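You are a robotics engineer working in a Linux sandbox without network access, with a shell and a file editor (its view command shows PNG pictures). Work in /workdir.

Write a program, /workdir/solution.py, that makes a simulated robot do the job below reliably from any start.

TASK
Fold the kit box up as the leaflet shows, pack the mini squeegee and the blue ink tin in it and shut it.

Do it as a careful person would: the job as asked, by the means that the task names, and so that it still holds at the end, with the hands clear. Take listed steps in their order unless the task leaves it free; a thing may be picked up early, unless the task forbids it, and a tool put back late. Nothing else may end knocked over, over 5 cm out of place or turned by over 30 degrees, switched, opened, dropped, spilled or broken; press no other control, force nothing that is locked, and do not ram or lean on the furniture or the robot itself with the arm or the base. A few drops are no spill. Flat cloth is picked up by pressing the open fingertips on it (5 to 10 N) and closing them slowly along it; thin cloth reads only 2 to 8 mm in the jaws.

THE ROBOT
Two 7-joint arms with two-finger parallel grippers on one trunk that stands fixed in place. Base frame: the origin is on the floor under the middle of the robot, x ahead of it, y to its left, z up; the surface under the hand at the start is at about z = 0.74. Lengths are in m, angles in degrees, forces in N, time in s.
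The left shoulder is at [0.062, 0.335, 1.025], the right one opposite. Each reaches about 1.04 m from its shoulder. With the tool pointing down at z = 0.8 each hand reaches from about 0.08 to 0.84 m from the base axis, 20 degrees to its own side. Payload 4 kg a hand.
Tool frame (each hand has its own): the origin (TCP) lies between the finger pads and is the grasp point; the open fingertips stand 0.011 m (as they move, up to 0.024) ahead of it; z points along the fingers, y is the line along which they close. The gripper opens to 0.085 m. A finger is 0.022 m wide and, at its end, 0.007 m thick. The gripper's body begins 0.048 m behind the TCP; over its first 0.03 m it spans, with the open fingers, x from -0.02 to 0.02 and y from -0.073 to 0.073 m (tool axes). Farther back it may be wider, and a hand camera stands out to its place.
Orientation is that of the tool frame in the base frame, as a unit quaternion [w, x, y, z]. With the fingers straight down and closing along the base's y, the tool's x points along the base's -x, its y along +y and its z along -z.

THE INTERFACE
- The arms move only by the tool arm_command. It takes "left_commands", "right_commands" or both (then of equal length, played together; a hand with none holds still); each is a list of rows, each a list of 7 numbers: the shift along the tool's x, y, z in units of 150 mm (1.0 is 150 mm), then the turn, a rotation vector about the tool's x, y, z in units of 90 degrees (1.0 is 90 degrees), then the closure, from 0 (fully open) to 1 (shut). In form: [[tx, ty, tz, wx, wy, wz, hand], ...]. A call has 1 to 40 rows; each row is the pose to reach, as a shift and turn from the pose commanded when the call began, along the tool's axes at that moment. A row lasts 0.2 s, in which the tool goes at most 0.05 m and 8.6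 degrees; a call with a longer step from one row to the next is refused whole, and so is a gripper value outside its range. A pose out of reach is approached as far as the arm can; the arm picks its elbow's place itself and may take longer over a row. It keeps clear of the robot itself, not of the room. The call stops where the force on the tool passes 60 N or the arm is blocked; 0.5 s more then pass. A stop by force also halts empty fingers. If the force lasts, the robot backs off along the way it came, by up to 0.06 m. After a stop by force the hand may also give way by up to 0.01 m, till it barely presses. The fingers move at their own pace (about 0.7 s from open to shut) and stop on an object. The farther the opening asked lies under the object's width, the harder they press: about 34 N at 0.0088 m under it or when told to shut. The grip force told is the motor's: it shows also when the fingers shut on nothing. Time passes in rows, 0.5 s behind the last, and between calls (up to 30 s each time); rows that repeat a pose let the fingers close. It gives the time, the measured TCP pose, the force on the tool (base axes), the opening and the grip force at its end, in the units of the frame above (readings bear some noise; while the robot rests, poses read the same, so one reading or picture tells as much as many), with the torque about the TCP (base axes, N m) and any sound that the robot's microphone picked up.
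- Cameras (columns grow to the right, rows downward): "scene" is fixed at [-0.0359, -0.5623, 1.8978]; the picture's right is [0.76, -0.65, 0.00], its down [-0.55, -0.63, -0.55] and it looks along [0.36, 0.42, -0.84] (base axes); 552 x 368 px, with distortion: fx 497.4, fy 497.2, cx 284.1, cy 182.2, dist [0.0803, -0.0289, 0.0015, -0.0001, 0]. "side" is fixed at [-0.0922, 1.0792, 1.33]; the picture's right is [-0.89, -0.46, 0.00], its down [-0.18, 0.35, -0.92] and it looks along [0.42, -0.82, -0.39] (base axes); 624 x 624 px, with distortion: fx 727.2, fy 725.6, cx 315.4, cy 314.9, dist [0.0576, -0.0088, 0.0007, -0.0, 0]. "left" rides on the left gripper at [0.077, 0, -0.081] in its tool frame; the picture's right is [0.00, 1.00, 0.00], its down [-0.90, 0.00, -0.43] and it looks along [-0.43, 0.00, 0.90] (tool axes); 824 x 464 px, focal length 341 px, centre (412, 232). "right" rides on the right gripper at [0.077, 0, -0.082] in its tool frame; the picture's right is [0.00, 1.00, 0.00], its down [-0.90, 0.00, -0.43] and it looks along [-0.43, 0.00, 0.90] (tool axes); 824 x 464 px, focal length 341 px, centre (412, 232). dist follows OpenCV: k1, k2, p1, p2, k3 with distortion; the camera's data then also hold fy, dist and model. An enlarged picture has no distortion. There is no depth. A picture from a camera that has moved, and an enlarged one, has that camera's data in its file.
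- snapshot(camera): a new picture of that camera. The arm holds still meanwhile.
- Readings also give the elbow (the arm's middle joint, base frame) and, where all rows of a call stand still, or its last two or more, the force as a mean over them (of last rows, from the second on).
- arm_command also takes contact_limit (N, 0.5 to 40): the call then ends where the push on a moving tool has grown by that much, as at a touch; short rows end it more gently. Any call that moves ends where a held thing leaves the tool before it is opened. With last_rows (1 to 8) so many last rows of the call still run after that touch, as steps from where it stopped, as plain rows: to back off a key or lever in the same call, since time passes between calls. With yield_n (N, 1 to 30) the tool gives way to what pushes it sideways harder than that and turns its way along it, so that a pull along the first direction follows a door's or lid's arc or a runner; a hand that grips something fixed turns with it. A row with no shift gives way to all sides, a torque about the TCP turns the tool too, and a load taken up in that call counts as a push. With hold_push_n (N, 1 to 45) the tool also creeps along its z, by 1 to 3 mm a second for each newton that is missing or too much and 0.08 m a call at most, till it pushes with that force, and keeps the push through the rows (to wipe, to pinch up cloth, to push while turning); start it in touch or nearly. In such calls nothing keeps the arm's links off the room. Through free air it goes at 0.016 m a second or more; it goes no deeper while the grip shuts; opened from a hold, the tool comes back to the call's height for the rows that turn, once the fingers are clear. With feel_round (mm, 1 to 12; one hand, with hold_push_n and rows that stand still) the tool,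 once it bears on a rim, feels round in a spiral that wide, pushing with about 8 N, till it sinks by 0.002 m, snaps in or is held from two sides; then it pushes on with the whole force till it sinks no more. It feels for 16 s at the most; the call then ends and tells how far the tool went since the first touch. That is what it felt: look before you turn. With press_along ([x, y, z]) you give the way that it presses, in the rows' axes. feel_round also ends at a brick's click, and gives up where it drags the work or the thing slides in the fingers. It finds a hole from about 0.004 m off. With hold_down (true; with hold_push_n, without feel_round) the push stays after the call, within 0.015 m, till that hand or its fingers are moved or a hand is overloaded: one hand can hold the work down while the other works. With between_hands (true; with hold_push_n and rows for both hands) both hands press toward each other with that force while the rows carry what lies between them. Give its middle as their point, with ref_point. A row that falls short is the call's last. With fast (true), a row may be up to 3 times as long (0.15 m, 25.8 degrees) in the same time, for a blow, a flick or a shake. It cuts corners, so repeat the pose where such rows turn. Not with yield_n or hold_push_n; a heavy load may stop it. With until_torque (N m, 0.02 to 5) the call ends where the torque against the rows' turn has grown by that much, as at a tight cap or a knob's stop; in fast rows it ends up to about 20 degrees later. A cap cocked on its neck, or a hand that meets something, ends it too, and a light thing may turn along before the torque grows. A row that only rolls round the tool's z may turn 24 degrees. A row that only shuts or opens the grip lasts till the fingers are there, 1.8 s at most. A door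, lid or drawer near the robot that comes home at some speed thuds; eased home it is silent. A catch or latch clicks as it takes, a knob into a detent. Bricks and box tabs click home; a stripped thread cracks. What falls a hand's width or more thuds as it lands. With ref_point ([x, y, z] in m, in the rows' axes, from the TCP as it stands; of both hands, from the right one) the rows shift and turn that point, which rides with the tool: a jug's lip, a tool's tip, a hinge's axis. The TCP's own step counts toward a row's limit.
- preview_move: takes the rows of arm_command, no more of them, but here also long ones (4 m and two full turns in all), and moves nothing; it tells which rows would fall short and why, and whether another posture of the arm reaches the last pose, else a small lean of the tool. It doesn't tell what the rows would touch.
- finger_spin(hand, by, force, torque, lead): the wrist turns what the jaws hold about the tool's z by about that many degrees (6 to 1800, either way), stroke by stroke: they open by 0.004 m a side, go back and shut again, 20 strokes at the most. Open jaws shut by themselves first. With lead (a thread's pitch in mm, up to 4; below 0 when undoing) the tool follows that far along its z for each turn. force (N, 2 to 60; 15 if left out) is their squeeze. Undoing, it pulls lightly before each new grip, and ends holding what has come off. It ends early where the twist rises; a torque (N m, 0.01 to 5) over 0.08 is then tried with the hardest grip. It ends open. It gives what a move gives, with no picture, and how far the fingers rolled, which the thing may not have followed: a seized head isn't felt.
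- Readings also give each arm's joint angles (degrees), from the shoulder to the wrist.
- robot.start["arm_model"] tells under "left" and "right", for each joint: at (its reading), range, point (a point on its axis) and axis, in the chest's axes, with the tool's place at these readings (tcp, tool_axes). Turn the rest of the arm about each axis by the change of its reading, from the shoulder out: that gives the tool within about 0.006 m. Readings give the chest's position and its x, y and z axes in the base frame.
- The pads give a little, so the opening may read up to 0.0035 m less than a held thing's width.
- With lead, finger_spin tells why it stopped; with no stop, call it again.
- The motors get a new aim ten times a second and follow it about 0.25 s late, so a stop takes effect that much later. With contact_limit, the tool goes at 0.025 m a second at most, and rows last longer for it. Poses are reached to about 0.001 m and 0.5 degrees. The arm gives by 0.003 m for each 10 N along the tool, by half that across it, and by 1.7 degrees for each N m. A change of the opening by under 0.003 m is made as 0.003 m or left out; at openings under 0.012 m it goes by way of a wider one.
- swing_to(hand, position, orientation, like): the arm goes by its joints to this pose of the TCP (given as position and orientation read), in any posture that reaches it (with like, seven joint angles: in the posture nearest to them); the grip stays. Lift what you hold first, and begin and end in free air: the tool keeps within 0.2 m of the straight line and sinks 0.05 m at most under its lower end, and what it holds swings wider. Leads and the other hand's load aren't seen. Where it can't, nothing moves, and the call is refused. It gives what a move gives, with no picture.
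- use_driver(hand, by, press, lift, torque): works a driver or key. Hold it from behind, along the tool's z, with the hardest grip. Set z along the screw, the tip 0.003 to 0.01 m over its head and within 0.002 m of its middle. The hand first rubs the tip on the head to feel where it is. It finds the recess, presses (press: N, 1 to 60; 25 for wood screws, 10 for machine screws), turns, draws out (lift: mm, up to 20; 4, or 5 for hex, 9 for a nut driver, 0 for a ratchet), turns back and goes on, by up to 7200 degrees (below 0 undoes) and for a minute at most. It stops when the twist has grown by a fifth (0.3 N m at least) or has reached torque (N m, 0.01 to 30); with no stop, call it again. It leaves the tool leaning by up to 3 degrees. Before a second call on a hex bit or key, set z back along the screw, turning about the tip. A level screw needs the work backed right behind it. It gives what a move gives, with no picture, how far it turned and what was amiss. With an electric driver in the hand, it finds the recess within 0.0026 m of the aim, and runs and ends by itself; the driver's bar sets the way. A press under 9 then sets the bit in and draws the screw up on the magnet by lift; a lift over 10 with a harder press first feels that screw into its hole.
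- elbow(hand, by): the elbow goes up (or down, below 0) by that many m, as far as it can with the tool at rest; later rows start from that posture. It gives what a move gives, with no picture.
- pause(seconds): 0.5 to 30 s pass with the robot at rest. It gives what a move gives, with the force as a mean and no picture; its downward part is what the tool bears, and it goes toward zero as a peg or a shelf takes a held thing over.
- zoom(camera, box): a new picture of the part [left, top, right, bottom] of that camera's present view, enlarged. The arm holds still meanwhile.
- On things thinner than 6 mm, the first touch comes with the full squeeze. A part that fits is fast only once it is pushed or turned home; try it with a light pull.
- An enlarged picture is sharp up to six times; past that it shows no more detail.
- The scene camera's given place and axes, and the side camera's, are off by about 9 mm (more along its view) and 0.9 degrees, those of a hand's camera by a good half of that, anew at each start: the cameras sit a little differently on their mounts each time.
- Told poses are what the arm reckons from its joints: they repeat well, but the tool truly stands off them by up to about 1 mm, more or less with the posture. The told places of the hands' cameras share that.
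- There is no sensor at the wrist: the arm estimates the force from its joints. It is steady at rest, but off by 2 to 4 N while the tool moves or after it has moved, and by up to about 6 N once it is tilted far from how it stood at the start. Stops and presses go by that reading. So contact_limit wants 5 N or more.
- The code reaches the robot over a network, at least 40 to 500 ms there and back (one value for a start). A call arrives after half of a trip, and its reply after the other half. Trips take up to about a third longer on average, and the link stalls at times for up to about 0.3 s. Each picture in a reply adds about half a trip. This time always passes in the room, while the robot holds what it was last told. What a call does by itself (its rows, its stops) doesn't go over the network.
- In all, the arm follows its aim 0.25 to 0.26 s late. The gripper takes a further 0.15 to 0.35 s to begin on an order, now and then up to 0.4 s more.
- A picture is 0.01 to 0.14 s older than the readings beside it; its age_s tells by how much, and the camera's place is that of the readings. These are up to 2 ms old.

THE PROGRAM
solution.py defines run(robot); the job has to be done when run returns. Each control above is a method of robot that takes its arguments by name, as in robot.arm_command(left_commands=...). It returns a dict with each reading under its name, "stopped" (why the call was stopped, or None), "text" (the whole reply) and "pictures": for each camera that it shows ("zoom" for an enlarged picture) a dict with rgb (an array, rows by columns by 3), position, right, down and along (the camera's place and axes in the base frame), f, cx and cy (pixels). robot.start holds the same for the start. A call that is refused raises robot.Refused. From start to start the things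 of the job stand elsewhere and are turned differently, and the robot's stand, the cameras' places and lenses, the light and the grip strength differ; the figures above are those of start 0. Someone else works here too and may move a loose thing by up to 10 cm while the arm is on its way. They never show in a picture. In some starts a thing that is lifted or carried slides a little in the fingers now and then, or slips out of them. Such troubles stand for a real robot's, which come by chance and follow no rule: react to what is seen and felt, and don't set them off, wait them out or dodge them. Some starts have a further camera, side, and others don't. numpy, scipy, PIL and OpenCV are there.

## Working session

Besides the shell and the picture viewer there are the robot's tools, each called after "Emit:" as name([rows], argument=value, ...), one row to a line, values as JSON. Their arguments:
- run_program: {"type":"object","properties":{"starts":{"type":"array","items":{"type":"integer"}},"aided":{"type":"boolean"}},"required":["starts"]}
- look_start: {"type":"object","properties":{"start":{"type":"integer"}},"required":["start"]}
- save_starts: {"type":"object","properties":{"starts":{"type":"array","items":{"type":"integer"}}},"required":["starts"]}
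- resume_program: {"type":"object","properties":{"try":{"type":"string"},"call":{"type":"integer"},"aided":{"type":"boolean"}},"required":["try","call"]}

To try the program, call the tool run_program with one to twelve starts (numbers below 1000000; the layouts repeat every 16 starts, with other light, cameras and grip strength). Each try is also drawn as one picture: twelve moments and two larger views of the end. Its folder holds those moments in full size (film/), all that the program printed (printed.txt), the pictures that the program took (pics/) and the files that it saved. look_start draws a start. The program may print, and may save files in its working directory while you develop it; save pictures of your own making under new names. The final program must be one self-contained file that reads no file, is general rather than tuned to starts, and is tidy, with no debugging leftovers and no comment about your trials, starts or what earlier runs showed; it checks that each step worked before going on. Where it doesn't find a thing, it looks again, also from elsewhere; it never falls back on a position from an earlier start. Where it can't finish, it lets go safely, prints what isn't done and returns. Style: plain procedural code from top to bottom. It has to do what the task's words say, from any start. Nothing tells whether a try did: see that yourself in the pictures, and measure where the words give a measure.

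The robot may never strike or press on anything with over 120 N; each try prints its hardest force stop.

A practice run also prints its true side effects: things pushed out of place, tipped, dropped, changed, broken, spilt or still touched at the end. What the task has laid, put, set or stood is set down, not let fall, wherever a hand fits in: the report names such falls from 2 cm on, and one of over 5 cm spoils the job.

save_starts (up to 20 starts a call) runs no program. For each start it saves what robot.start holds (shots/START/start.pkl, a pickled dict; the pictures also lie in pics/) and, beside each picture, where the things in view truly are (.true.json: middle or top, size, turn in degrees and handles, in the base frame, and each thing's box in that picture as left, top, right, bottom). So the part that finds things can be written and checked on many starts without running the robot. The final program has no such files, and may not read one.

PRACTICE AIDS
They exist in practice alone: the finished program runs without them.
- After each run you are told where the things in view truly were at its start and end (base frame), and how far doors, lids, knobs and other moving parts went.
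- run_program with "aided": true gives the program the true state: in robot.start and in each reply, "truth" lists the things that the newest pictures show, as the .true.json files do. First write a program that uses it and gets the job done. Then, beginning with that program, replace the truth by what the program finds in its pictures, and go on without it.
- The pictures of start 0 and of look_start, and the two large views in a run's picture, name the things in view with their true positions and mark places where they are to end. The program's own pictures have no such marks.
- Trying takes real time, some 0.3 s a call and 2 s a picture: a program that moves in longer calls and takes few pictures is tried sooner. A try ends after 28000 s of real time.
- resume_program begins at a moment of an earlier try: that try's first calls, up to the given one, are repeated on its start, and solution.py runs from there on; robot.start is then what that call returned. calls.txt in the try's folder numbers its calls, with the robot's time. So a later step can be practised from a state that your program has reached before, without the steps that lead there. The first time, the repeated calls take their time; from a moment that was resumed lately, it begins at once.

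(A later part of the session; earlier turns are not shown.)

```bash
cd /workdir && cat src/p3_see.py src/p5_fold.py
```

```text
# ---------------------------------------------------------------- seeing

MAP_X, MAP_Y = np.arange(120.0, 860, 4), np.arange(-600.0, 700, 4)
MAP = np.dstack(np.meshgrid(MAP_X, MAP_Y, indexing='ij'))
FINGER_SHAPE = np.array([(100, 265), (190, 265), (275, 350), (412, 400), (412, 464), (150, 464), (100, 360)])


def look(hand):
    """A hand camera's view. Its warmth, log(red / blue), is high on card and low on the table."""
    picture = S.robot.snapshot(camera=hand)['pictures'][hand]
    red, green, blue = cv2.split(cv2.GaussianBlur(picture['rgb'].astype(np.float32), (0, 0), 1) + 4)
    return dict(hand=hand, warmth=np.log(red / blue), redness=np.log(red / green),
                light=np.maximum(red, blue), position=1000 * np.array(picture['position']),
                axes=np.c_[picture['right'], picture['down'], picture['along']],
                f=picture['f'], centre=np.array([picture['cx'], picture['cy']]) - 0.5)


def project(view, points, mounts=None):
    """Pixels and depths of points. A mount is a camera's shift and turn from its told place."""
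    mount = (mounts or S.mounts)[view['hand']]
    local = ((points - view['position']) @ view['axes'] - mount[:3]) \
        @ Rotation.from_rotvec(np.radians(mount[3:])).as_matrix()
    depth = np.maximum(local[..., 2], 1)
    return view['centre'] + view['f'] * local[..., :2] / depth[..., None], depth


def read(image, pixels, outside=np.nan, order=1):
    return map_coordinates(image, [pixels[..., 1], pixels[..., 0]], order=order, cval=outside)


def top_view(view, image, grid, height=0, outside=np.nan):
    """The image's values on a level grid of points."""
    points = np.dstack([grid, np.full(grid.shape[:2], TABLE + height)])
    return read(image, project(view, points)[0], outside)


def learn_card(view):
    """The card's colour in this camera, found by its contrast with the table."""
    middle = MAP[40:140, 60:300]
    warmth, redness = top_view(view, view['warmth'], middle), top_view(view, view['redness'], middle)
    card = abs(warmth - np.nanpercentile(warmth, 25) - 0.8) < 0.2
    if card.sum() < 300:
        return False
    S.card[view['hand']] = dict(warmth=np.median(warmth[card]), redness=np.median(redness[card]))
    return True


def tint(view, kind):
    return view[kind] - S.card[view['hand']][kind]


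def kinds(view):
    """1 where the picture shows card, -1 where it shows the table, 0 elsewhere."""
    warmth = tint(view, 'warmth')
    return ((abs(warmth - 0.13) < 0.3) * 1.0 - (warmth < -0.57)) * (view['light'] > 42)


def silhouette(view, box, mounts=None):
    mask = np.zeros(view['warmth'].shape, np.uint8)
    for face in panel_faces(box):
        corners = np.clip(project(view, face, mounts)[0], -1e5, 1e5)
        cv2.fillPoly(mask, [np.round(8 * corners).astype(np.int32)], 1, shift=3)
    return mask


def silhouette_points(view, box, mounts=None):
    """The model's outer edge in a view: panels, points of the blank, pixels, normals and depths."""
    mask = silhouette(view, box, mounts)
    (pixels, depth), (ahead, _), (above, _) = [
        project(view, placed(box, OWNERS, SAMPLES + step), mounts) for step in (0, WAYS, 1.5 * UP)]
    index = np.tile(np.arange(len(pixels)), 2)
    across = unit(ahead - pixels)[:, ::-1] * [1, -1]
    normal = np.vstack([across, -across])
    face = np.sign(((above - pixels)[index] * normal).sum(1, keepdims=True))
    edge = pixels[index] + face * (above - pixels)[index]
    bare = np.all([read(mask, edge + k * normal, 1, 0) == 0 for k in (2.5, 4, 6, 9)], 0) & (depth[index] > 40)
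    index = index[bare]
    return OWNERS[index], SAMPLES[index] + 1.5 * face[bare] * UP, edge[bare], normal[bare], depth[index]


def agreement(views, box, mounts=None):
    """How many points of the model's outer edge the views bear out, and how many they deny."""
    good = bad = 0
    for view in views:
        _, _, edge, normal, _ = silhouette_points(view, box, mounts)
        inside, outside = read(kinds(view), np.array([edge - 4 * normal, edge + 4 * normal]), 0, 0)
        good += ((inside > 0) & (outside < 0)).sum()
        bad += ((inside < 0) | (outside > 0)).sum()
    return good, bad


def edge_matches(view, box, mounts, reach):
    """Pair points of the model's outer edge with the nearest step from card to table."""
    owners, points, edge, normal, depth = silhouette_points(view, box, mounts)
    steps = np.arange(-reach - 4, reach + 5)
    line = edge[:, None] + steps[:, None] * normal[:, None]
    level, kind = read(tint(view, 'warmth'), line) + 0.38, read(kinds(view), line, 0, 0)
    before, after = level[:, 4:-5], level[:, 5:-4]
    found = (before > 0) & (after <= 0) & (kind[:, :-9] > 0) & (kind[:, 9:] < 0)
    offset = np.where(found, steps[4:-5] + before / np.maximum(before - after, 1e-6), np.inf)
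    offset = offset[np.arange(len(offset)), abs(offset).argmin(1)]
    hit = np.isfinite(offset)
    target = edge[hit] + offset[hit, None] * normal[hit]
    return view, owners[hit], points[hit], target, normal[hit] / np.hypot(0.5, 170 / depth[hit, None])


def fit_box(views, box, calibrate=False):
    """Fit the box's place and its bent creases, and if asked the cameras' mounts, to the views."""
    names = ['x', 'y', 'yaw'] + [name for name in PANELS if box.get(name)]
    prior = np.r_[[box[name] for name in names], np.zeros(12 * calibrate)]
    spread = np.r_[20, 20, 5, [3] * (len(names) - 3), np.tile([3, 3, 4, 0.3, 0.3, 0.3], 2 * calibrate)]

    def unpack(x):
        return {**box, **dict(zip(names, x))}, dict(zip(HANDS, x[-12:].reshape(2, 6))) if calibrate else S.mounts

    def costs(x, matches, scale):
        model, mounts = unpack(x)
        miss = np.concatenate([((project(view, placed(model, owners, points), mounts)[0] - target) * weight).sum(1)
                               for view, owners, points, target, weight in matches])
        return np.r_[np.sign(miss) * scale * np.sqrt(np.log1p((miss / scale) ** 2)), (x - prior) / spread]

    x = prior
    for reach, scale in ((28, 10), (16, 5), (10, 3), (6, 1.5), (5, 1.5)):
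        matches = [edge_matches(view, *unpack(x), reach) for view in views]
        x = least_squares(costs, x, args=(matches, scale), x_scale=spread, max_nfev=12).x
    return unpack(x)


def search_box(views, box, span, yaws):
    """The place, within span of the box's, where its panels best cover the card in the views."""
    images = [cv2.GaussianBlur(np.where(kinds(view) < 0, -3, kinds(view)), (0, 0), 3) for view in views]
    middles = np.array([np.r_[np.mean(panel[3], 0), 1.5] for panel in PANELS.values()])
    inner = (SAMPLES + 10 * unit(middles[OWNERS] - SAMPLES))[::5]
    steps = np.arange(-span, span + 1, 12.0)
    shifts = np.array([(x, y, 0) for x in steps for y in steps])
    best = (-np.inf, box)
    for yaw in yaws:
        points = placed({**box, 'yaw': yaw}, OWNERS[::5], inner) + shifts[:, None]
        score = sum(read(image, project(view, points)[0], 0, 0).sum(1) for view, image in zip(views, images))
        if score.max() > best[0]:
            x, y, _ = shifts[score.argmax()]
            best = (score.max(), {**box, 'x': box['x'] + x, 'y': box['y'] + y, 'yaw': yaw})
    return best[1]


def convincing(views, box, mounts=None):
    good, bad = agreement(views, box, mounts)
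    return good >= 25 and good > 2.5 * bad


def bend_seen(view, box, name, expected):
    """The angle of a crease that suits the view best; the expected one where it can't tell."""
    kind = kinds(view)

    def merit(angle):
        return kind[silhouette(view, {**box, name: angle}) > 0].sum() - 8 * abs(angle - expected)
    return max(range(expected + 20, -50, -4), key=merit)


def locate(hand, expected=None):
    """Look at the box and update its place and the creases in expected, which were just worked."""
    expected = expected or {}
    for _ in range(3):
        view = look(hand)
        start = {**S.box, **expected}
        for search in (False, True):
            box = search_box([view], start, 120, start['yaw'] + np.arange(-30, 31, 5)) if search else start
            for _ in range(2 if expected else 1):
                for name, angle in expected.items():
                    box = {**box, name: bend_seen(view, box, name, angle)}
                box = fit_box([view], box)[0]
            if convincing([view], box):
                S.box = box
                return view
        move({hand: [shifted(hand, 70, 85)]})
    raise GiveUp('the box is not to be seen where it was')


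def sight(name, views, around, span, floor=0):
    """An item's place (x, y, direction of its length) near a point, if a view shows it whole."""
    length, width, height = ITEMS[name]
    step = 1.0 if span < 200 else 2.0
    steps = np.arange(-span, span, step)
    grid = np.dstack(np.meshgrid(steps + around[0], steps + around[1], indexing='ij'))
    best = (24, None)
    for view in views:
        if name == TIN:
            colour = tint(view, 'warmth') < -1.05
        else:
            colour = (tint(view, 'warmth') > 0.05) & (tint(view, 'redness') > 0.14)
        mask = top_view(view, 1.0 * colour * (view['light'] > 30), grid, floor + height / 2, 0) > 0.5
        mask = cv2.morphologyEx(np.uint8(mask & (grid[..., 0] > S.edge)), cv2.MORPH_CLOSE, np.ones((3, 3)))
        for contour in cv2.findContours(mask, cv2.RETR_EXTERNAL, cv2.CHAIN_APPROX_SIMPLE)[0]:
            (column, line), (a, b), angle = cv2.minAreaRect(contour)
            misfit = abs(step * max(a, b) - length) + abs(step * min(a, b) - width)
            if name == SQUEEGEE:
                misfit += 30 * max(0, 0.8 - cv2.contourArea(contour) / max(a * b, 1))
            if misfit < best[0]:
                best = (misfit, np.r_[grid[0, 0] + step * np.array([line, column]), (90 * (a > b) - angle) % 180])
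    return best[1]


def footprint(box):
    """The map's cells under the box."""
    mask = np.zeros(MAP.shape[:2], np.uint8)
    for face in panel_faces(box):
        cv2.fillPoly(mask, [np.round((face[:, 1::-1] - MAP[0, 0, ::-1]) / 4).astype(np.int32)], 1)
    return mask > 0


def distance_from(cells):
    return 4 * cv2.distanceTransform(np.uint8(~cells), cv2.DIST_L2, 5)


def at_cell(image, point):
    return float(read(image, (np.asarray(point)[1::-1] - MAP[0, 0, ::-1])[None] / 4, 0)[0])


def map_table(views):
    """Where the bare table shows, and what has been seen at all, past the open fingers."""
    bare, seen = np.zeros((2, *MAP.shape[:2]), bool)
    for view in views:
        fingers = np.zeros(view['warmth'].shape, np.uint8)
        for side in (-1, 1):
            cv2.fillPoly(fingers, [np.int32(FINGER_SHAPE * [side, 1] + [view['centre'][0], 0])], 1)
        warmth = top_view(view, np.where(fingers, np.nan, tint(view, 'warmth')), MAP)
        bare |= warmth < -0.55
        seen |= np.isfinite(warmth)
    return bare, seen


# ---------------------------------------------------------------- folding

def over_front():
    return pose((0, -170, 130), aim(-90), 85)


def over_back():
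    return pose((0, 170, 130), aim(90), 85)


def over_lid():
    return pose((0, 320, 140), aim(90), 85)


def hold(hand, point, axes, width, push=40, finger=(0, 0), depth=0):
    """Press the box down at a point; the other hand's camera watches where it ends up."""
    def at(rise):
        return pose(np.array(point) + rise * UP, axes, width, finger, depth)
    for _ in range(3):
        travel({hand: at(130 - point[2])})
        locate(other(hand))
        travel({hand: at(18)})
        touch(hand, at(-8))
        if abs(tool(hand)[0][2] - at(0)[0][2]) < 9:
            press_down(hand, push)
            locate(other(hand))
            if np.linalg.norm(tool(hand)[0] - at(0)[0]) < 16:
                return
    raise GiveUp('no hold on the card')


def lift_edge(hand, crease, out, length, axes, first=24):
    """Raise a flat panel to about 70 degrees.

    One finger presses on the cut edge and drags it up by friction; the bent panel then stays
    a little off the table, so the fingertip can get under it and sweep it up.
    """
    def at(distance, height):
        return pose((*(np.array(crease) + np.array(out) * distance), height), axes, 70, out)

    def distance_now():
        return (fingertip(hand, 70, out)[:2] - crease) @ out

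    travel({hand: at(length + 5, 18)})
    touch(hand, at(length + 5, -6), 6, 2)
    floor = fingertip(hand, 70, out)[2] - 0.3
    move({hand: [at(length + 3, floor), at(length - 6.5, floor)]}, 4)
    edge = distance_now() - length
    lag = np.clip((6.5 + edge) * 9 / max(force(hand)[:2] @ out, 1), 6, 11)
    move({hand: [at(edge + (length - lag) * cos(a), floor + length * sin(a)) for a in np.linspace(0, first, 7)]}, 7)
    edge = np.clip(distance_now() - length * cos(first), edge - 1.5, edge)
    under = [at(length + 3, floor + length * sin(first - 4)), at(length + 5, floor + 1), at(edge + length - 5, floor + 1)]
    sweep = [at(edge + (length - np.interp(a, [10, 40], [5, 3])) * cos(a), floor + length * sin(a) - 5)
             for a in range(10, 71, 5)]
    move({hand: under + sweep}, 7)


def overbend(hand, name, crease, out, length, radius, peak, dwell):
    """Bend a side panel far past upright and keep it there, so that it springs back upright."""
    axes = aim(90, 4 * out[0])

    def at(angle, gap=0):
        distance = radius * cos(angle) + 1.5 * sin(angle)
        height = 1.5 + (radius + gap) * sin(angle) - 1.5 * cos(angle) + 0.6 * gap
        return pose((*(np.array(crease) + np.array(out) * distance), height), axes, 70, out)

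    def angle_now():
        point = fingertip(hand, 70, out)
        distance, height = (point[:2] - crease) @ out, point[2] - 1.5
        return np.degrees(np.arctan2(height, distance) + np.arcsin(1.5 / np.hypot(distance, height)))

    if S.box.get(name, 0) < 35:
        lift_edge(hand, crease, out, length, axes)
    else:
        travel({hand: at(S.box[name] - 25)})
        move({hand: [at(a) for a in np.arange(S.box[name] - 20, 90, 8)] + [at(90)]}, 7)
    asked = peak + 4
    move({hand: [at(a) for a in np.linspace(90, asked, 10)]}, 7)
    for _ in range(3):
        if angle_now() > peak - 2 or force(hand)[2] > 24:
            break
        asked += min(10, 1.8 * (peak - angle_now()))
        move({hand: [at(asked)]}, 3)
    wait(dwell)
    move({hand: [at(a, 4) for a in np.linspace(peak, 80, 6)] + [at(55, 10)]}, 15)


def raise_sides():
    travel({S.front: over_front(), S.rear: over_back()})
    for s in (-1, 1):
        hold(S.front, (-22 * s, -48, 3), aim(-90, 0, -40), 42)
        for attempt in range(4):
            overbend(S.rear, ('side', s), (86.4 * s, 30), (s, 0), 58.3, 44, 151 + 2 * attempt, 14)
            travel({S.rear: over_back()})
            locate(S.rear, {('side', s): 89, ('ear', s, 1): -38, ('ear', s, -1): -38})
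            if 80 < S.box['side', s] < 105:
                break
        else:
            raise GiveUp('a side does not stay up')


def sweep_ear(hand, s, t):
    """Push an ear round its upright crease with the shut fingers, well past square, and wait."""
    def at(angle, height=10, gap=0):
        normal, along = np.array([s * cos(angle), t * sin(angle)]), np.array([-s * sin(angle), t * cos(angle)])
        half = max(abs(normal) @ [12.5, 7.5], abs(normal) @ [6.5, 11])
        point = np.array([87 * s, 68.3 * t]) + 48 * along + (half + 1.5 + gap) * normal
        lean = (12 * s * np.clip(1.5 * cos(angle), -1, 1), t * np.interp(angle, [-20, 90], [3, 10]))
        return pose((*point, height), aim(90 * t, *lean))

    start = min(S.box['ear', s, t], -10) - 24
    travel({hand: at(start, 18, 8)}, 100)
    move({hand: [at(a) for a in np.linspace(start, 150, 21)]}, 10)
    wait(10)
    move({hand: [at(a) for a in np.linspace(150, 70, 8)] + [at(70, 100)]}, 15)


def fold_ears():
    for hand, t, viewpoint in ((S.rear, 1, over_back), (S.front, -1, over_front)):
        if hand == S.front:
            travel({hand: over_front()})
            hold(S.rear, (0, 35, 3), aim(180, 0, 35), 0, 35)
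        todo = (1, -1)
        for _ in range(3):
            for s in todo:
                sweep_ear(hand, s, t)
            travel({hand: viewpoint()})
            locate(hand, {('ear', s, t): 86 for s in todo})
            todo = [s for s in todo if S.box['ear', s, t] < 45]
            if not todo:
                break
        else:
            raise GiveUp('an ear does not stay in')


def inner_wall_point(front, inner, distance, behind=0):
    """A point of the inner wall, with the front wall and the inner wall at these slopes."""
    top = (front + inner) / 2
    v = 71.6 + 58.3 * cos(front) + 6.7 * cos(top) + distance * cos(inner) + behind * sin(inner)
    w = 1.5 + 58.3 * sin(front) + 6.7 * sin(top) + distance * sin(inner) - behind * cos(inner)
    return np.array([0, -v, w])


def raise_front():
    """Lift the inner wall, pinch it and carry it up, so that the front wall follows."""
    hand, out = S.front, (0, -1)
    for _ in range(4):
        lift_edge(hand, (0, -133.3), out, 59.5, aim(0, 0, -4), 36)
        move({hand: [pose((0, -133.3 - d, w), aim(0, 0, -4), 70, out) for d, w in ((10, 48), (3, 42))]}, 7)
        for width in (70, 55, 40, 25, 12):
            move({hand: [pose(inner_wall_point(0, 90, 36, 1.5), aim(0), width, out)] * 2})
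        move({hand: [pose(inner_wall_point(0, 90, 36), aim(0))] * 5})
        if opening(hand) > 1.2:
            move({hand: [pose(inner_wall_point(a, 90, 36), aim(0)) for a in range(5, 91, 5)]}, 10)
            wait(5)
            move({hand: [pose(inner_wall_point(a, 90, 36), aim(0)) for a in range(85, 59, -5)]}, 10)
        move({hand: [shifted(hand, 0, 60)]})
        move({hand: [shifted(hand, 45)]})
        travel({hand: pose((0, -190, 170), aim(0), 85)}, 160)
        locate(hand, {'front': 48, 'top': 8, 'inner': 20})
        if S.box['front'] > 25:
            return
    raise GiveUp('the front wall does not come up')


def roll_inner_wall():
    """Push the inner wall over, squeeze it against the front wall and press its tabs home."""
    hand = S.front

    def at(point, lean, width, depth=0):
        return pose(point, aim(0, 0, -lean), width, (0, 1), depth)

    def pinch(inner, lean, extra=0):
        v = -64.9 + 30 * sin(inner - 90) - 1.5 * cos(inner - 90)
        w = 59.8 + 30 * cos(inner - 90) + 1.5 * sin(inner - 90)
        return at((0, v, w), lean, (v + 73.1) / cos(lean) + extra)

    travel({hand: at((0, -150, 95), 30, 85, 6.5)})
    move({hand: [at(inner_wall_point(front, inner, 30, 1.5), 30, 85, np.interp(inner, [140, 170], [6.5, 0]))
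                 for front, inner in ((50, 75), (62, 95), (72, 115), (80, 135), (85, 155), (88, 170), (89, 180))]}, 7)
    move({hand: [pinch(180, 30, extra) for extra in (35, 30, 25, 20, 15, 10, 5, 0, 0, 0)]}, 7)
    for stage in (((190, 29), (200, 27), (210, 25), (220, 22), (230, 19), (240, 15)),
                  ((248, 11), (255, 6), (262, 3)), ((270, 0),)):
        move({hand: [pinch(inner, lean) for inner, lean in stage for _ in range(2)]}, 4, 3)
    move({hand: [shifted(hand, 0, 0)] * 4})
    move({hand: [shifted(hand, 0, 18)] * 2})
    move({hand: [pose((45, -68.3, 22), aim(0), 18)]}, 10)
    move({hand: [pose((45, -68.3, 22), aim(0), 8)] * 3})

    travel({S.rear: pose((-40, -66, 80), aim(180, -10, 35))}, 100)
    for height in (57, 51, 46, 42, 38):
        move({S.rear: [pose((-40, -66, height), aim(180, -10, 35))]}, 3)
        if fingertip(S.rear)[2] < 60 and force(S.rear)[2] > 30 or force(S.rear)[2] > 44:
            break
    move({S.rear: [pose((-40, -50, 120), aim(180, -10, 35))]})
    travel({S.rear: over_back()})
    move({hand: [shifted(hand, 0, 34)]})
    move({hand: [shifted(hand, 70)]})


def fold_front():
    raise_front()
    for attempt in range(4):
        S.clicks = 0
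        roll_inner_wall()
        travel({S.front: over_front()})
        S.box.update({'top': 90, 'inner': 90})
        locate(S.front, {'front': 90})
        if S.clicks:
            S.box['front'] = 90
            return
        hold(S.rear, (0, 35, 3), aim(180, 0, 35), 0, 35)
    raise GiveUp('the tabs of the inner wall do not click into their slots')


def raise_wings():
    travel({S.rear: over_lid()})
    for s in (-1, 1):
        hold(S.front, (-22 * s, 158, 3), aim(-90, 0, -28), 42)
        for attempt in range(4):
            overbend(S.rear, ('wing', s), (82 * s, 218), (s, 0), 49, 38, 163 + attempt, 10)
            travel({S.rear: over_lid()})
            locate(S.rear, {('wing', s): 99})
            if 92 < S.box['wing', s] < 120:
                break
        else:
            raise GiveUp('a wing of the lid does not stay up')


def raise_flap():
    """Fold the flap only just past square: its spring is what keeps the lid shut."""
    hold(S.front, (0, 30, 3), aim(-90, 0, -15), 42)
    for _ in range(4):
        def at(distance, height):
            return pose((0, 262.6 + distance, height), aim(0, 0, 4), 70, (0, 1))
        lift_edge(S.rear, (0, 262.6), (0, 1), 49.4, aim(0, 0, 4))
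        move({S.rear: [at(8, 40), at(-2, 38), at(-8, 38)]}, 7)
        wait(3)
        move({S.rear: [at(1, 40), at(20, 40), at(45, 40), at(45, 80)]}, 15)
        travel({S.rear: over_lid()})
        locate(S.rear, {'flap': 58})
        if S.box['flap'] > 40:
            return
    raise GiveUp('the flap of the lid does not stay up')
```

Emit:
resume_program(try="037_start4", call=287, aided=true)

```text
start 4: the program ran to its end; ended at 805 s after 74 calls; force stops 0; side effects: none; picture: runs/038_start4/film.png
truly, at the start (base frame, m): kit box middle [0.39, 0.287, 0.741], turned 28.0 degrees; mini squeegee middle [0.497, 0.011, 0.748], turned 145.0 degrees; kit box inside top [0.389, 0.288, 0.743], turned 28.0 degrees; blue ink tin middle [0.28, -0.041, 0.748], turned 1.0 degrees; kit box right back ear middle [0.447, 0.427, 0.741], turned to 0.0 degrees (shut 90.0, open 0.0); kit box right lid wing middle [0.388, 0.512, 0.741], turned to 0.0 degrees (shut 90.0, open 0.0); kit box right side middle [0.492, 0.341, 0.741], turned to -0.0 degrees (shut 90.0, open 0.0); kit box back wall middle [0.343, 0.376, 0.741], turned to -0.0 degrees (shut 90.0, open 0.0); kit box lid middle [0.298, 0.46, 0.741], turned to -0.0 degrees (shut 90.0, open 0.0); kit box lid flap middle [0.256, 0.54, 0.741], turned to 0.0 degrees (shut 90.0, open 0.0); kit box right front ear middle [0.538, 0.255, 0.741], turned to -0.0 degrees (shut 90.0, open 0.0); lid middle [0.83, -0.3, 0.821], turned -85.0 degrees; kit box left lid wing middle [0.205, 0.414, 0.741], turned to 0.0 degrees (shut 90.0, open 0.0); kit box left back ear middle [0.243, 0.319, 0.741], turned to 0.0 degrees (shut 90.0, open 0.0); kit box front wall middle [0.437, 0.198, 0.741], turned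 to -0.0 degrees (shut 90.0, open 0.0); box leaflet middle [0.786, 0.313, 0.873], turned -84.0 degrees
truly, at the end (base frame, m): kit box middle [0.547, 0.236, 0.741], turned 53.0 degrees; mini squeegee middle [0.527, 0.252, 0.751], turned -128.0 degrees; kit box inside top [0.546, 0.237, 0.743], turned 53.0 degrees; blue ink tin middle [0.56, 0.218, 0.751], turned 82.0 degrees; kit box lid flap middle [0.395, 0.351, 0.905], turned to -26.1 degrees (shut 90.0, open 0.0); kit box right lid wing middle [0.491, 0.378, 0.838], turned to 96.8 degrees (shut 90.0, open 0.0); kit box lid middle [0.428, 0.326, 0.827], turned to 45.0 degrees (shut 90.0, open 0.0); kit box right back ear middle [0.526, 0.324, 0.771], turned to 85.7 degrees (shut 90.0, open 0.0); kit box left lid wing middle [0.395, 0.251, 0.838], turned to 96.6 degrees (shut 90.0, open 0.0); kit box back wall middle [0.469, 0.295, 0.753], turned to 23.6 degrees (shut 90.0, open 0.0); kit box right side middle [0.599, 0.305, 0.771], turned to 89.7 degrees (shut 90.0, open 0.0); kit box left back ear middle [0.457, 0.232, 0.771], turned to 86.4 degrees (shut 90.0, open 0.0); kit box wall top middle [0.602, 0.194, 0.8], turned to 84.9 degrees (shut 90.0, open 0.0); kit box right front ear middle [0.636, 0.24, 0.771], turned to 89.6 degrees (shut 90.0, open 0.0); kit box inner wall middle [0.599, 0.197, 0.771], turned to 94.4 degrees (shut 90.0, open 0.0); kit box left side middle [0.495, 0.167, 0.771], turned to 89.7 degrees (shut 90.0, open 0.0)
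truly, parts that move: kit box right back ear turns from 90 (shut) to 0 (open) degrees: 0 at the start, -72 to 145 on the way, 85.7 at the end; kit box right lid wing turns from 90 (shut) to 0 (open) degrees: 0 at the start, 0 to 166.5 on the way, 96.8 at the end; kit box right side turns from 90 (shut) to 0 (open) degrees: -0 at the start, -0 to 159.1 on the way, 89.7 at the end; kit box back wall turns from 90 (shut) to 0 (open) degrees: -0 at the start, -1.1 to 87.9 on the way, 23.6 at the end; kit box lid turns from 90 (shut) to 0 (open) degrees: -0 at the start, -0.9 to 92.7 on the way, 45 at the end; kit box lid flap turns from 90 (shut) to 0 (open) degrees: 0 at the start, -89.3 to 102.3 on the way, -26.1 at the end; kit box right front ear turns from 90 (shut) to 0 (open) degrees: -0 at the start, -72.1 to 148.7 on the way, 89.6 at the end; kit box left lid wing turns from 90 (shut) to 0 (open) degrees: 0 at the start, 0 to 166.2 on the way, 96.6 at the end
Stopped: the box is not to be seen where it was. Not done: shutting the lid.
```

```bash
cd /workdir && cat runs/038_start4/log.txt | cut -c1-200; ls runs/038_start4 | head -60; cat mont.py
```

```text
287 t=672 STEP 7 shut_lid
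292 t=685 hold         130/0 (488.4 18.3 1.0) err 0.6 4.4 0.3 front=92/90 top=91/85 inner=90/95 flap=64/57 s-=91/90 w-=100/100 e--=85/90 e-+=84/? s+=90/90 w+=100/100 e+-=83/90 e++=84/85
296 t=692 hold         128/0 (488.2 18.4 1.0) err 0.5 4.0 0.0
300 t=700 lift_lid 1063 back=-0 lid=-0 flap=80 w-=99 w+=100
304 t=705 lift_lid 1067 back=-0 lid=-0 flap=93 w-=99 w+=100
307 t=708 lift_lid 1069 back=0 lid=23 flap=70 w-=99 w+=100
310 t=712 lift_lid 1070 back=11 lid=17 flap=57 w-=99 w+=100
313 t=715 lift_lid 1072 back=20 lid=21 flap=57 w-=99 w+=100
316 t=723 swing_lid 1085 back=86 lid=61 flap=-31 w-=99 w+=100
319 t=726 swing_lid 1087 back=86 lid=72 flap=-74 w-=99 w+=99
322 t=728 swing_lid 1088 back=84 lid=63 flap=-52 w-=99 w+=99
325 t=731 swing_lid 1091 back=85 lid=68 flap=-69 w-=99 w+=99
328 t=733 swing_lid 1091 back=85 lid=69 flap=-80 w-=99 w+=99
331 t=736 swing_lid 1091 back=87 lid=85 flap=-80 w-=97 w+=97
334 t=739 swing_lid 1094 back=87 lid=79 flap=-85 w-=97 w+=97
337 t=743 swing_lid 1096 back=88 lid=92 flap=-89 w-=97 w+=97
341 t=758 swing_lid 1098 back=88 lid=88 flap=-84 w-=97 w+=97
348 t=776 shut_lid     128/19 (507.1 58.8 21.5) err -15.5 40.8 -0.1 back=90/31 lid=12/71 flap=90/-21 w-=97/97 e-+=87/87 w+=101/97
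361 t=804 END clicks 2
calls.txt
f_right_299_lift_lid1063.png
f_right_303_lift_lid1067.png
f_right_306_lift_lid1069.png
f_right_309_lift_lid1070.png
f_right_312_lift_lid1072.png
f_right_315_swing_lid1085.png
f_right_318_swing_lid1087.png
f_right_321_swing_lid1088.png
f_right_324_swing_lid1091.png
f_right_327_swing_lid1091.png
f_right_330_swing_lid1091.png
f_right_333_swing_lid1094.png
f_right_336_swing_lid1096.png
f_right_340_swing_lid1098.png
f_side_300_lift_lid1063.png
f_side_304_lift_lid1067.png
f_side_307_lift_lid1069.png
f_side_310_lift_lid1070.png
f_side_313_lift_lid1072.png
f_side_316_swing_lid1085.png
f_side_319_swing_lid1087.png
f_side_322_swing_lid1088.png
f_side_325_swing_lid1091.png
f_side_328_swing_lid1091.png
f_side_331_swing_lid1091.png
f_side_334_swing_lid1094.png
f_side_337_swing_lid1096.png
f_side_341_swing_lid1098.png
film
film.png
log.txt
looks.pkl
moves.txt
pics
printed.txt
solution.py
state7.pkl
import sys,glob,cv2,numpy as np
run=sorted(glob.glob('runs/%03d_*'%int(sys.argv[1])))[0]
pat=sys.argv[2] if len(sys.argv)>2 else 'zoom'
cols=int(sys.argv[3]) if len(sys.argv)>3 else 3
fs=[f for f in sorted(glob.glob(run+'/pics/*.png')) if any(p in f.split('/')[-1] for p in pat.split(',')) and not f.split('/')[-1].startswith('000')] if pat!='film' else sorted(glob.glob(run+'/film/*.png'))
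if len(sys.argv)>4: fs=eval('fs['+sys.argv[4]+']')
W=1500//cols; ims=[]
for f in fs:
    im=cv2.imread(f); H=int(W*im.shape[0]/im.shape[1]); im=cv2.resize(im,(W,H),interpolation=cv2.INTER_AREA)
    cv2.putText(im,f.split('/')[-1][:-4],(3,14),0,0.5,(0,255,255),1); ims.append(im)
rows=[]
for i in range(0,len(ims),cols):
    r=ims[i:i+cols]; H=max(x.shape[0] for x in r)
    r=[np.vstack([x,np.zeros((H-x.shape[0],W,3),np.uint8)]) for x in r]+[np.zeros((H,W,3),np.uint8)]*(cols-len(r))
    rows.append(np.hstack(r))
cv2.imwrite('tmp/a.png',np.vstack(rows)); print(len(fs))
```

```bash
cd /workdir && python3 mont.py 38 zoom 4 && cp tmp/a.png tmp/b.png && python3 mont.py 38 right 3 "2:11"
```

```text
14
9
```

View /workdir/tmp/b.png

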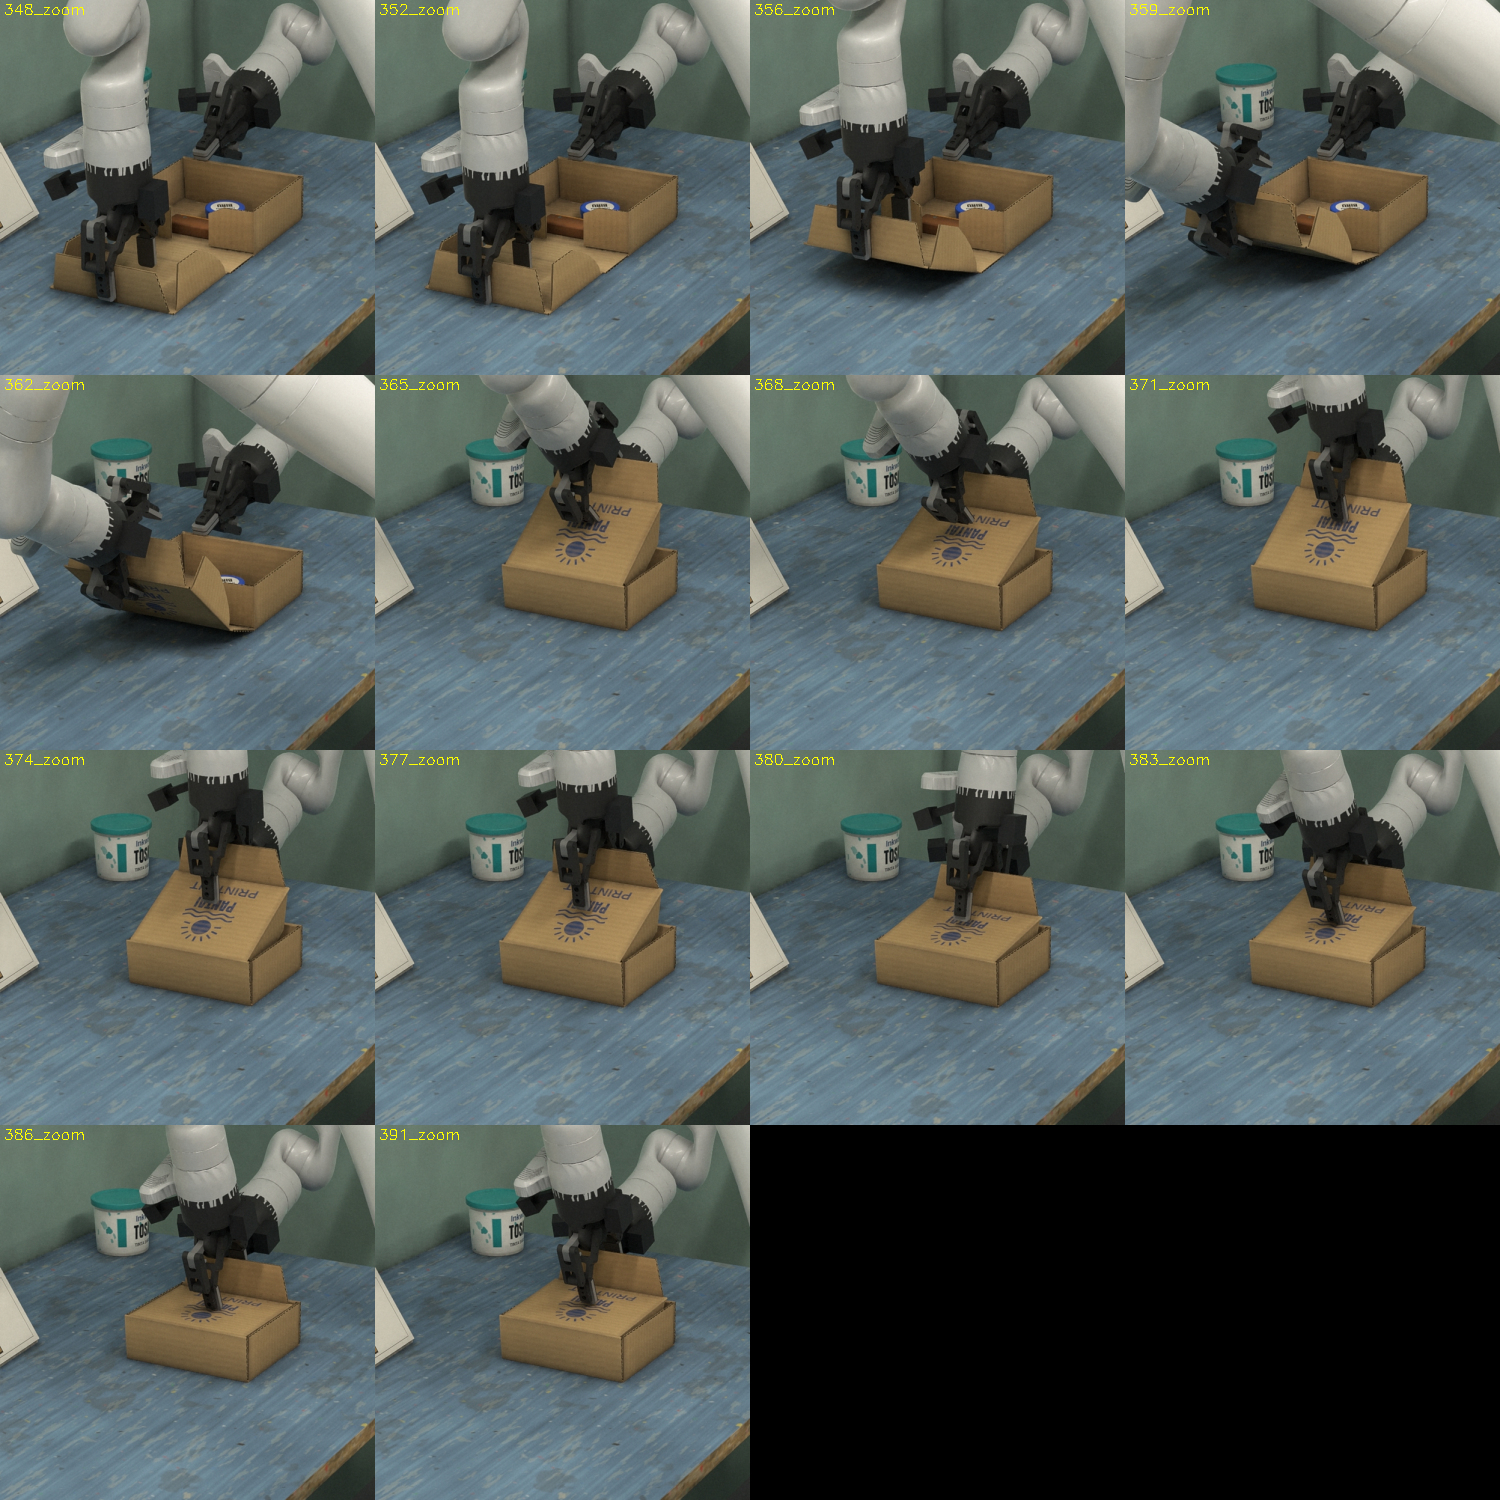

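View /workdir/tmp/a.png

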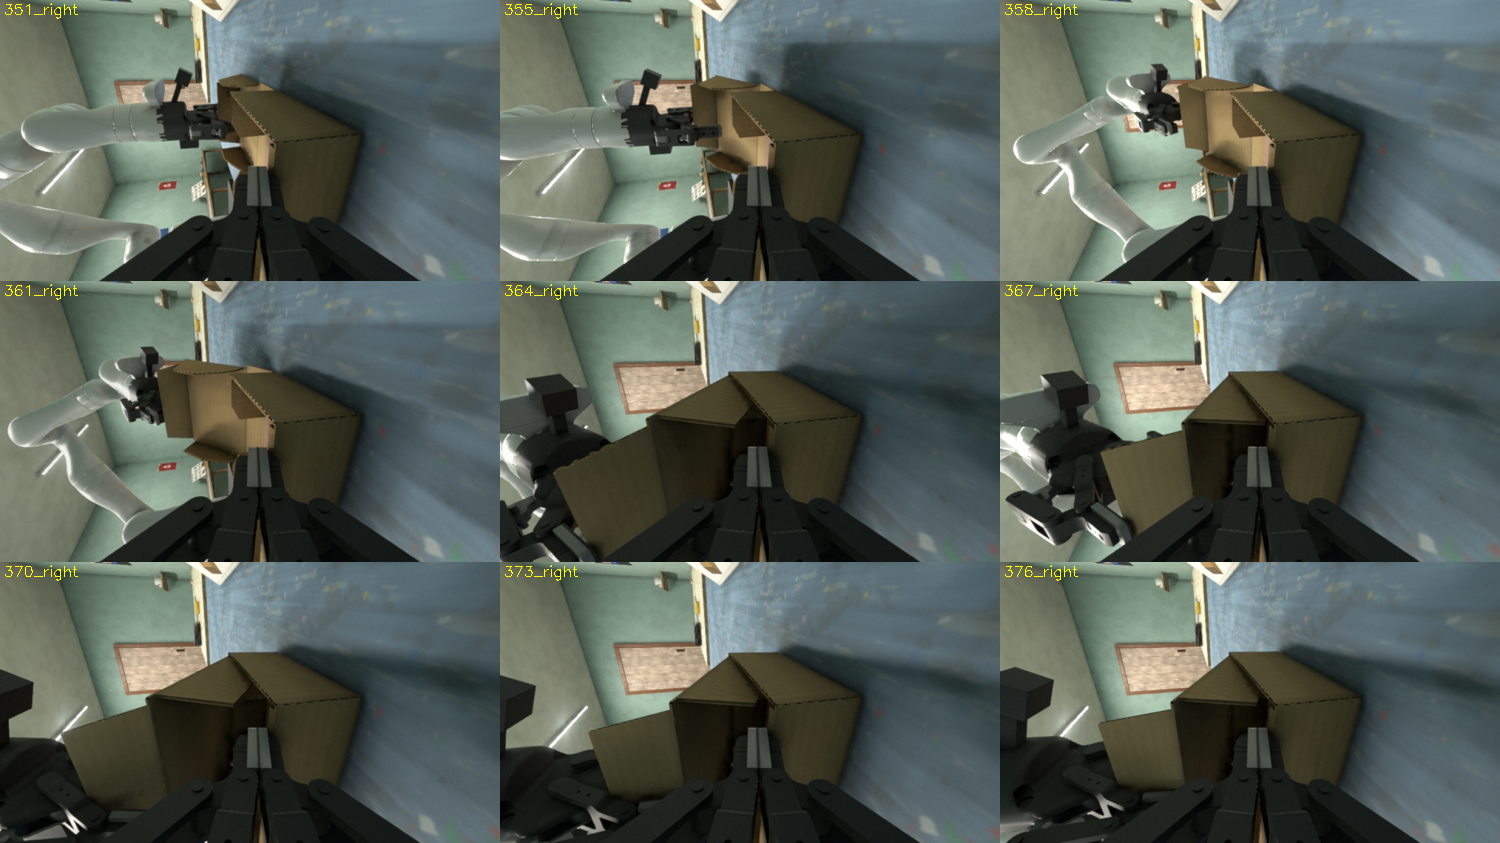

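```bash
cd /workdir && grep -n "def shut_lid" -A75 steps.py | cut -c1-220
```

```text
137:def shut_lid():
138-    F,K=S['F'],S['K']; az=0 if S['B'][0,0]>0 else 180
139-    sy=np.sign(aim(az)[:,1]@Dn(0,1,0))
140-    A=lambda p,lean=4,w=85,dy=0,up=0: pose(p,aim(az,0,lean),w,sy*(w/2+dy),0,up)
141-    travel({K:A((0,312,24))})
142-    move({K:[A((0,262.6+50*cs(a),50*sn(a)-15)) for a in (45,55,65,75,85)]+[A((0,266,30)),A((0,266,8))]},step=7,soft=True)
143-    move({K:[A((0,266,-6))]},step=2,contact_limit=8)
144-    z=where(K,85,sy*42.5)[2]-0.3; look('down',F,'scene')
145-    move({K:[A((0,266,z)),A((0,257,z))]},step=4,soft=True)
146-    e=where(K,85,sy*42.5)[1]-264.1; print('   z %.1f edge %.1f'%(z,e),Fb(K))
147-    move({K:[A((0,129.6+e+128.5*cs(a),z+134.5*sn(a))) for a in np.linspace(0,24,9)]},step=8,soft=True)
148-    look('stage1',F,'scene'); print(Fb(K))
149-    move({K:[A(lid_point(b,l,133-lag),lean,up=m) for b,l,lag,lean,m in ((1,25,5,18,2),(2,26,5,32,3),(4,27,5,46,6),(5,27,4,58,10))]},step=6,turn=6,soft=True)
150-    look('lean',F,'scene'); print(Fb(K))
151-    s0=93
152-    move({K:[A(lid_point(b,l,s),60) for b,l,s in ((7,27,118),(12,27,105),(18,27,s0))]},step=6,turn=6,soft=True)
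153-    look('under',F,'scene'); print(Fb(K))
154-    move({K:[A(lid_point(b,l,s0),lean) for b,l,lean in ((25,27,60),(35,29,58),(45,31,54),(60,37,50),(72,43,47),(82,49,45),(88,54,45),(90,57,45))]},step=8,soft=True)
155-    look('up',F,'scene'); print(Fb(K))
156-    w=62
157-    move({K:[A(lid_point(90,57,s0),45,x) for x in (80,74,68,w,w)]},step=8,soft=True)
158-    move({K:[A(lid_point(90,57,s0),16,w)]},soft=True)
159-    look('over',F,'scene'); print(Fb(K))
160-    def tuck(b,l,f,r=28):
161-        depth=r*sn(f)-1.5*cs(f)+1.5
162-        return pose(flap_point(b,l,f,r),aim(az,0,180-b-l-np.degrees(np.arcsin(depth/w))),w,-sy*w/2)
163-    for seq in (((90,57,55),(88,59,70),(86,61,85)),((84,63,100),(84,63,118)),((85,69,120),(86,76,120)),((86,80,118),)):
164-        move({K:[tuck(*x) for x in seq]},step=5,turn=4,soft=True)
165-        look('tuck',F,'scene'); print(Fb(K))
166-    p=where(K,w,sy*w/2); s1=(p-lid_point(88,78,0))@unit(lid_point(88,78,1)-lid_point(88,78,0)); print('s1',s1)
167-    lean=180-166-np.degrees(np.arcsin(27/w))
168-    move({K:[A(lid_point(88,78,s1),lean+5,w+5),A(lid_point(88,78,s1),lean+12,w+10),A(lid_point(88,78,s1),25,w+10)]},step=5,turn=5,soft=True)
169-    look('loose',F,'scene'); print(Fb(K))
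170-    move({K:[A(lid_point(90,l,s1-6.5),20,w+10,6.5) for l in (78,82,86,90,94)]},step=3,soft=True)
171-    wait(12); look('press',F,'scene'); print(Fb(K))
172-    move({K:[A(lid_point(90,90,s1-6.5)+[0,0,10],20,w+10,6.5)]},step=3,soft=True); look('eased',F,'scene')
173-    move({K:[A((0,100,200),20,w+10,6.5)]},step=20)
174-    let_go(F); travel({F:pose((0,-170,170),aim(180-az,0,-30),85)})
175-    wait(20)
176-    look('free',F,'scene','side')
```

```bash
cd /workdir && cut -c1-150 runs/038_start4/moves.txt | head -24; grep -h "hold  " runs/037_start*/log.txt | tail -40 | cut -c1-80; cat build.py
```

```text
288 676.1 travel:303 shut_lid:1103 left [ -0.3 318.6 149.1] [ 0.2 -0.8 -1.1] 85.1 [ 25  29  37 105 -22  53 -69] 
288 676.1 travel:303 shut_lid:1103 right [   0.5 -106.6  154.1] [ 0.7 -0.6  0.1] 84.7 [ 40  33  18  91 -12  57 -30] 
289 679.0 travel:303 shut_lid:1103 left [ -0.3 318.5 149.1] [ 0.1 -1.  -1.1] 85.1 [ 25  29  37 105 -22  53 -69] 
289 679.0 travel:303 shut_lid:1103 right [   0.5 -170.7  138.8] [0.1 0.2 0.3] 84.7 [ 46  35  37  98 -25  56 -88] 
290 682.5 travel:303 hold:793 shut_lid:1104 right [  36.5 -120.5  153.6] [ 0.9 -0.3 -0.5] 0.0 [  3  39   4 100 -58  59   6] 
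291 685.0 travel:303 hold:793 shut_lid:1104 right [ 58.2 -90.3 142.9] [ 1.5 -0.1  0.3] 0.0 [-12  57 -11  96 -71  69  60] 
293 687.5 travel:303 hold:795 shut_lid:1104 right [ 57.9 -90.6  91.4] [ 2.1 -0.2 -0.2] 0.0 [-12  64 -12  94 -71  67  65] 
294 690.0 touch:249 hold:796 shut_lid:1104 right [ 58.4 -91.   74.6] [ 1.5 -1.3  0.6] 0.0 [-12  66 -12  94 -72  66  66] stopped in row 8 (right hand):
295 691.7 press_down:312 hold:798 shut_lid:1104 right [ 58.7 -90.6  74. ] [-5.4 -8.3 35.6] 0.0 [-12  67 -12  93 -71  68  67] 
297 696.3 travel:303 lift_lid:1062 shut_lid:1106 left [ -1.4 268.4  36.2] [-0.9 -1.5 -0.9] 85.1 [  7  39   7 110 -16  32  10] 
298 700.2 lift_lid:1063 shut_lid:1106 left [ -1.6 222.9  21.1] [0.1 1.  1.5] 85.1 [ 13  41   6 110 -17  30   5] 
301 703.5 touch:249 lift_lid:1065 shut_lid:1106 left [ -0.8 225.9  11.9] [-1.9  0.6  1.8] 86.0 [ 14  42   7 110 -16  29   4] stopped in row 9 (left ha
302 705.1 lift_lid:1067 shut_lid:1106 left [ -0.1 218.2  13.6] [-1.4  7.1  5. ] 85.6 [ 14  42   7 110 -17  29   4] 
305 708.3 lift_lid:1069 shut_lid:1106 left [ -0.8 207.3  65.6] [-1.   9.   2.9] 85.6 [ 17  36   9 108 -14  37   0] 
308 712.1 lift_lid:1070 shut_lid:1106 left [ -0.2 216.6 109.7] [ 0.3 -1.3 -3.5] 85.1 [-38  53 -24 105 -43  56  53] 
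311 715.2 lift_lid:1072 shut_lid:1106 left [  0.1 180.9 125.5] [ 1.8  2.1 -1.7] 85.1 [-36  52 -27 107 -47  54  53] 
314 723.4 swing_lid:1085 shut_lid:1107 left [ -0.3 -30.  150.2] [ 0.8 -0.6  0.7] 85.6 [ -3  41 -28 105 -51  32  25] 
317 725.8 swing_lid:1087 shut_lid:1107 left [ -0.4 -16.7 147. ] [-0.  -2.2  0.9] 62.5 [ -5  41 -29 106 -51  32  28] 
320 728.0 swing_lid:1088 shut_lid:1107 left [  0.  -30.5 137.9] [ 0.2 -1.7 -0.4] 62.5 [ 36  36   8  92 -26  47 -13] 
323 730.7 swing_lid:1091 shut_lid:1107 left [ -0.2 -22.7 126.7] [-0.  -2.4  2.2] 62.5 [ 44  40  15  85 -17  54 -24] 
326 732.9 swing_lid:1091 shut_lid:1107 left [  0.2 -12.7 122.4] [ 1.4 -9.4  7.3] 63.6 [ 41  38  13  89 -20  50 -20] 
329 736.0 swing_lid:1091 shut_lid:1107 left [ -0.1 -29.4  92. ] [  1.3 -12.1   3.2] 63.6 [ 54  50  21  74  -8  66 -35] 
332 739.4 swing_lid:1094 shut_lid:1107 left [ -0.2 -22.7 108.2] [2.4 1.2 1.7] 73.3 [ 23  38  -4  99 -35  36   1] 
335 742.8 swing_lid:1096 shut_lid:1107 left [ -0.2 -30.2  88.6] [-1.  -1.7  1.3] 72.8 [ 29  40   1  96 -30  37  -6] 
205 t=474 hold         106/0 (444.7 7.2 0.4) err 0.1 0.1 0.0
209 t=481 hold         106/4 (444.0 7.0 0.4) err -0.6 -0.1 0.0 s-=92/90
238 t=543 hold         109/3 (446.6 5.6 0.3) err 1.9 -1.0 -0.1 front=90/?
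242 t=550 hold         96/3 (446.4 5.2 0.4) err 1.1 -0.5 0.1
256 t=588 hold         110/0 (446.8 4.1 0.7) err 1.5 -0.5 -0.0 e-+=88/86
260 t=594 hold         90/0 (446.7 3.6 0.8) err 1.4 -0.7 0.0
274 t=632 hold         101/0 (447.0 3.1 0.6) err 1.6 -0.7 0.0
278 t=638 hold         105/0 (447.2 3.0 0.6) err 1.6 -0.7 0.0
324 t=736 hold         77/1 (447.7 3.3 0.6) err 1.9 -0.3 -0.3 e-+=86/?
328 t=743 hold         75/2 (447.7 3.3 0.5) err 1.9 -0.1 0.1 e+-=84/90
 81 t=159 hold         108/0 (508.3 5.6 1.2) err -1.4 0.9 -0.0
 85 t=167 hold         107/0 (508.8 5.6 1.3) err -0.9 0.9 0.1
100 t=215 hold         124/0 (509.7 6.3 0.6) err -1.6 0.6 -0.1
104 t=223 hold         124/0 (509.9 6.6 0.6) err -1.6 0.9 -0.1
134 t=342 hold         107/2 (510.8 8.4 1.2) err -0.5 1.1 -0.1
138 t=350 hold         106/2 (510.7 8.1 1.2) err -0.7 0.8 -0.1
195 t=521 hold         114/1 (519.9 8.1 1.2) err -1.5 0.8 0.0 s+=89/90
199 t=530 hold         104/0 (520.5 8.3 1.1) err -1.3 0.5 -0.1
213 t=572 hold         115/0 (520.6 8.2 1.1) err -1.0 0.6 0.1
217 t=580 hold         104/0 (521.2 8.5 1.2) err -0.5 0.8 0.1
231 t=622 hold         120/0 (521.4 9.6 1.5) err -1.0 0.8 0.2
235 t=630 hold         119/0 (521.9 9.5 1.4) err -0.6 0.8 0.0 e-+=86/87
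282 t=742 hold         173/0 (522.5 13.9 1.2) err -0.8 5.0 -0.1 s+=92/90
286 t=750 hold         172/0 (522.6 13.9 1.3) err -0.8 4.8 -0.0
318 t=851 hold         80/18 (563.0 16.8 22.2) err -0.9 2.7 -0.1 lid=-24/55 s-=8
322 t=860 hold         71/13 (562.7 16.8 22.4) err -1.5 2.8 -0.1 back=84/43 lid=
 79 t=131 hold         105/1 (474.5 9.3 1.3) err 0.8 0.4 0.2
 83 t=139 hold         106/0 (474.4 9.4 1.3) err 0.7 0.3 0.2
 98 t=183 hold         123/0 (475.4 9.9 0.8) err 0.2 0.5 0.2
102 t=189 hold         123/0 (475.5 9.9 0.8) err 0.2 0.3 0.1
132 t=297 hold         110/4 (476.8 11.6 1.1) err 2.2 0.6 -0.2
136 t=304 hold         115/5 (476.4 11.4 1.1) err 1.6 0.4 -0.3
195 t=460 hold         102/0 (485.9 11.8 1.5) err 0.7 0.7 0.1
199 t=467 hold         98/0 (486.5 13.2 1.4) err 0.7 0.7 0.1
223 t=538 hold         103/0 (487.3 13.8 1.0) err 1.1 0.6 0.0
227 t=544 hold         90/0 (487.1 14.6 0.8) err 0.3 1.0 -0.0
241 t=582 hold         114/0 (488.2 14.7 1.2) err 1.0 0.7 0.1
245 t=589 hold         108/0 (488.1 14.9 1.1) err 0.7 0.5 0.0 e-+=85/86
292 t=685 hold         132/0 (488.8 18.3 1.0) err 1.0 4.4 0.3
296 t=692 hold         128/1 (488.7 18.2 1.1) err 1.0 3.8 0.1
"""build.py [final | LAST | RUN START FIRST LAST]"""
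import sys,glob,pickle,zlib,base64
code=''.join(open(f).read() for f in sorted(glob.glob('src/p[0-9]_*.py')))
a=sys.argv[1:]
if a!=['final']:
    first,last,state,call=0,99,'',0
    if len(a)==1: last=int(a[0])
    if len(a)==4:
        first,last=int(a[2]),int(a[3]); d='runs/%03d_start%s'%(int(a[0]),a[1])
        call,st=pickle.load(open(f'{d}/state{first}.pkl','rb')); state=base64.b64encode(zlib.compress(pickle.dumps(st),9)).decode(); print('resume',d[5:],'call',call)
    code+=open('src/dev.py').read()+f'FIRST, LAST, CALL0 = {first}, {last}, {call}\nSTATE = "{state}"\n'
open('solution.py','w').write(code); compile(code,'solution.py','exec')
import os
if os.environ.get('X'): open('solution.py','a').write(open(os.environ['X']).read())
```

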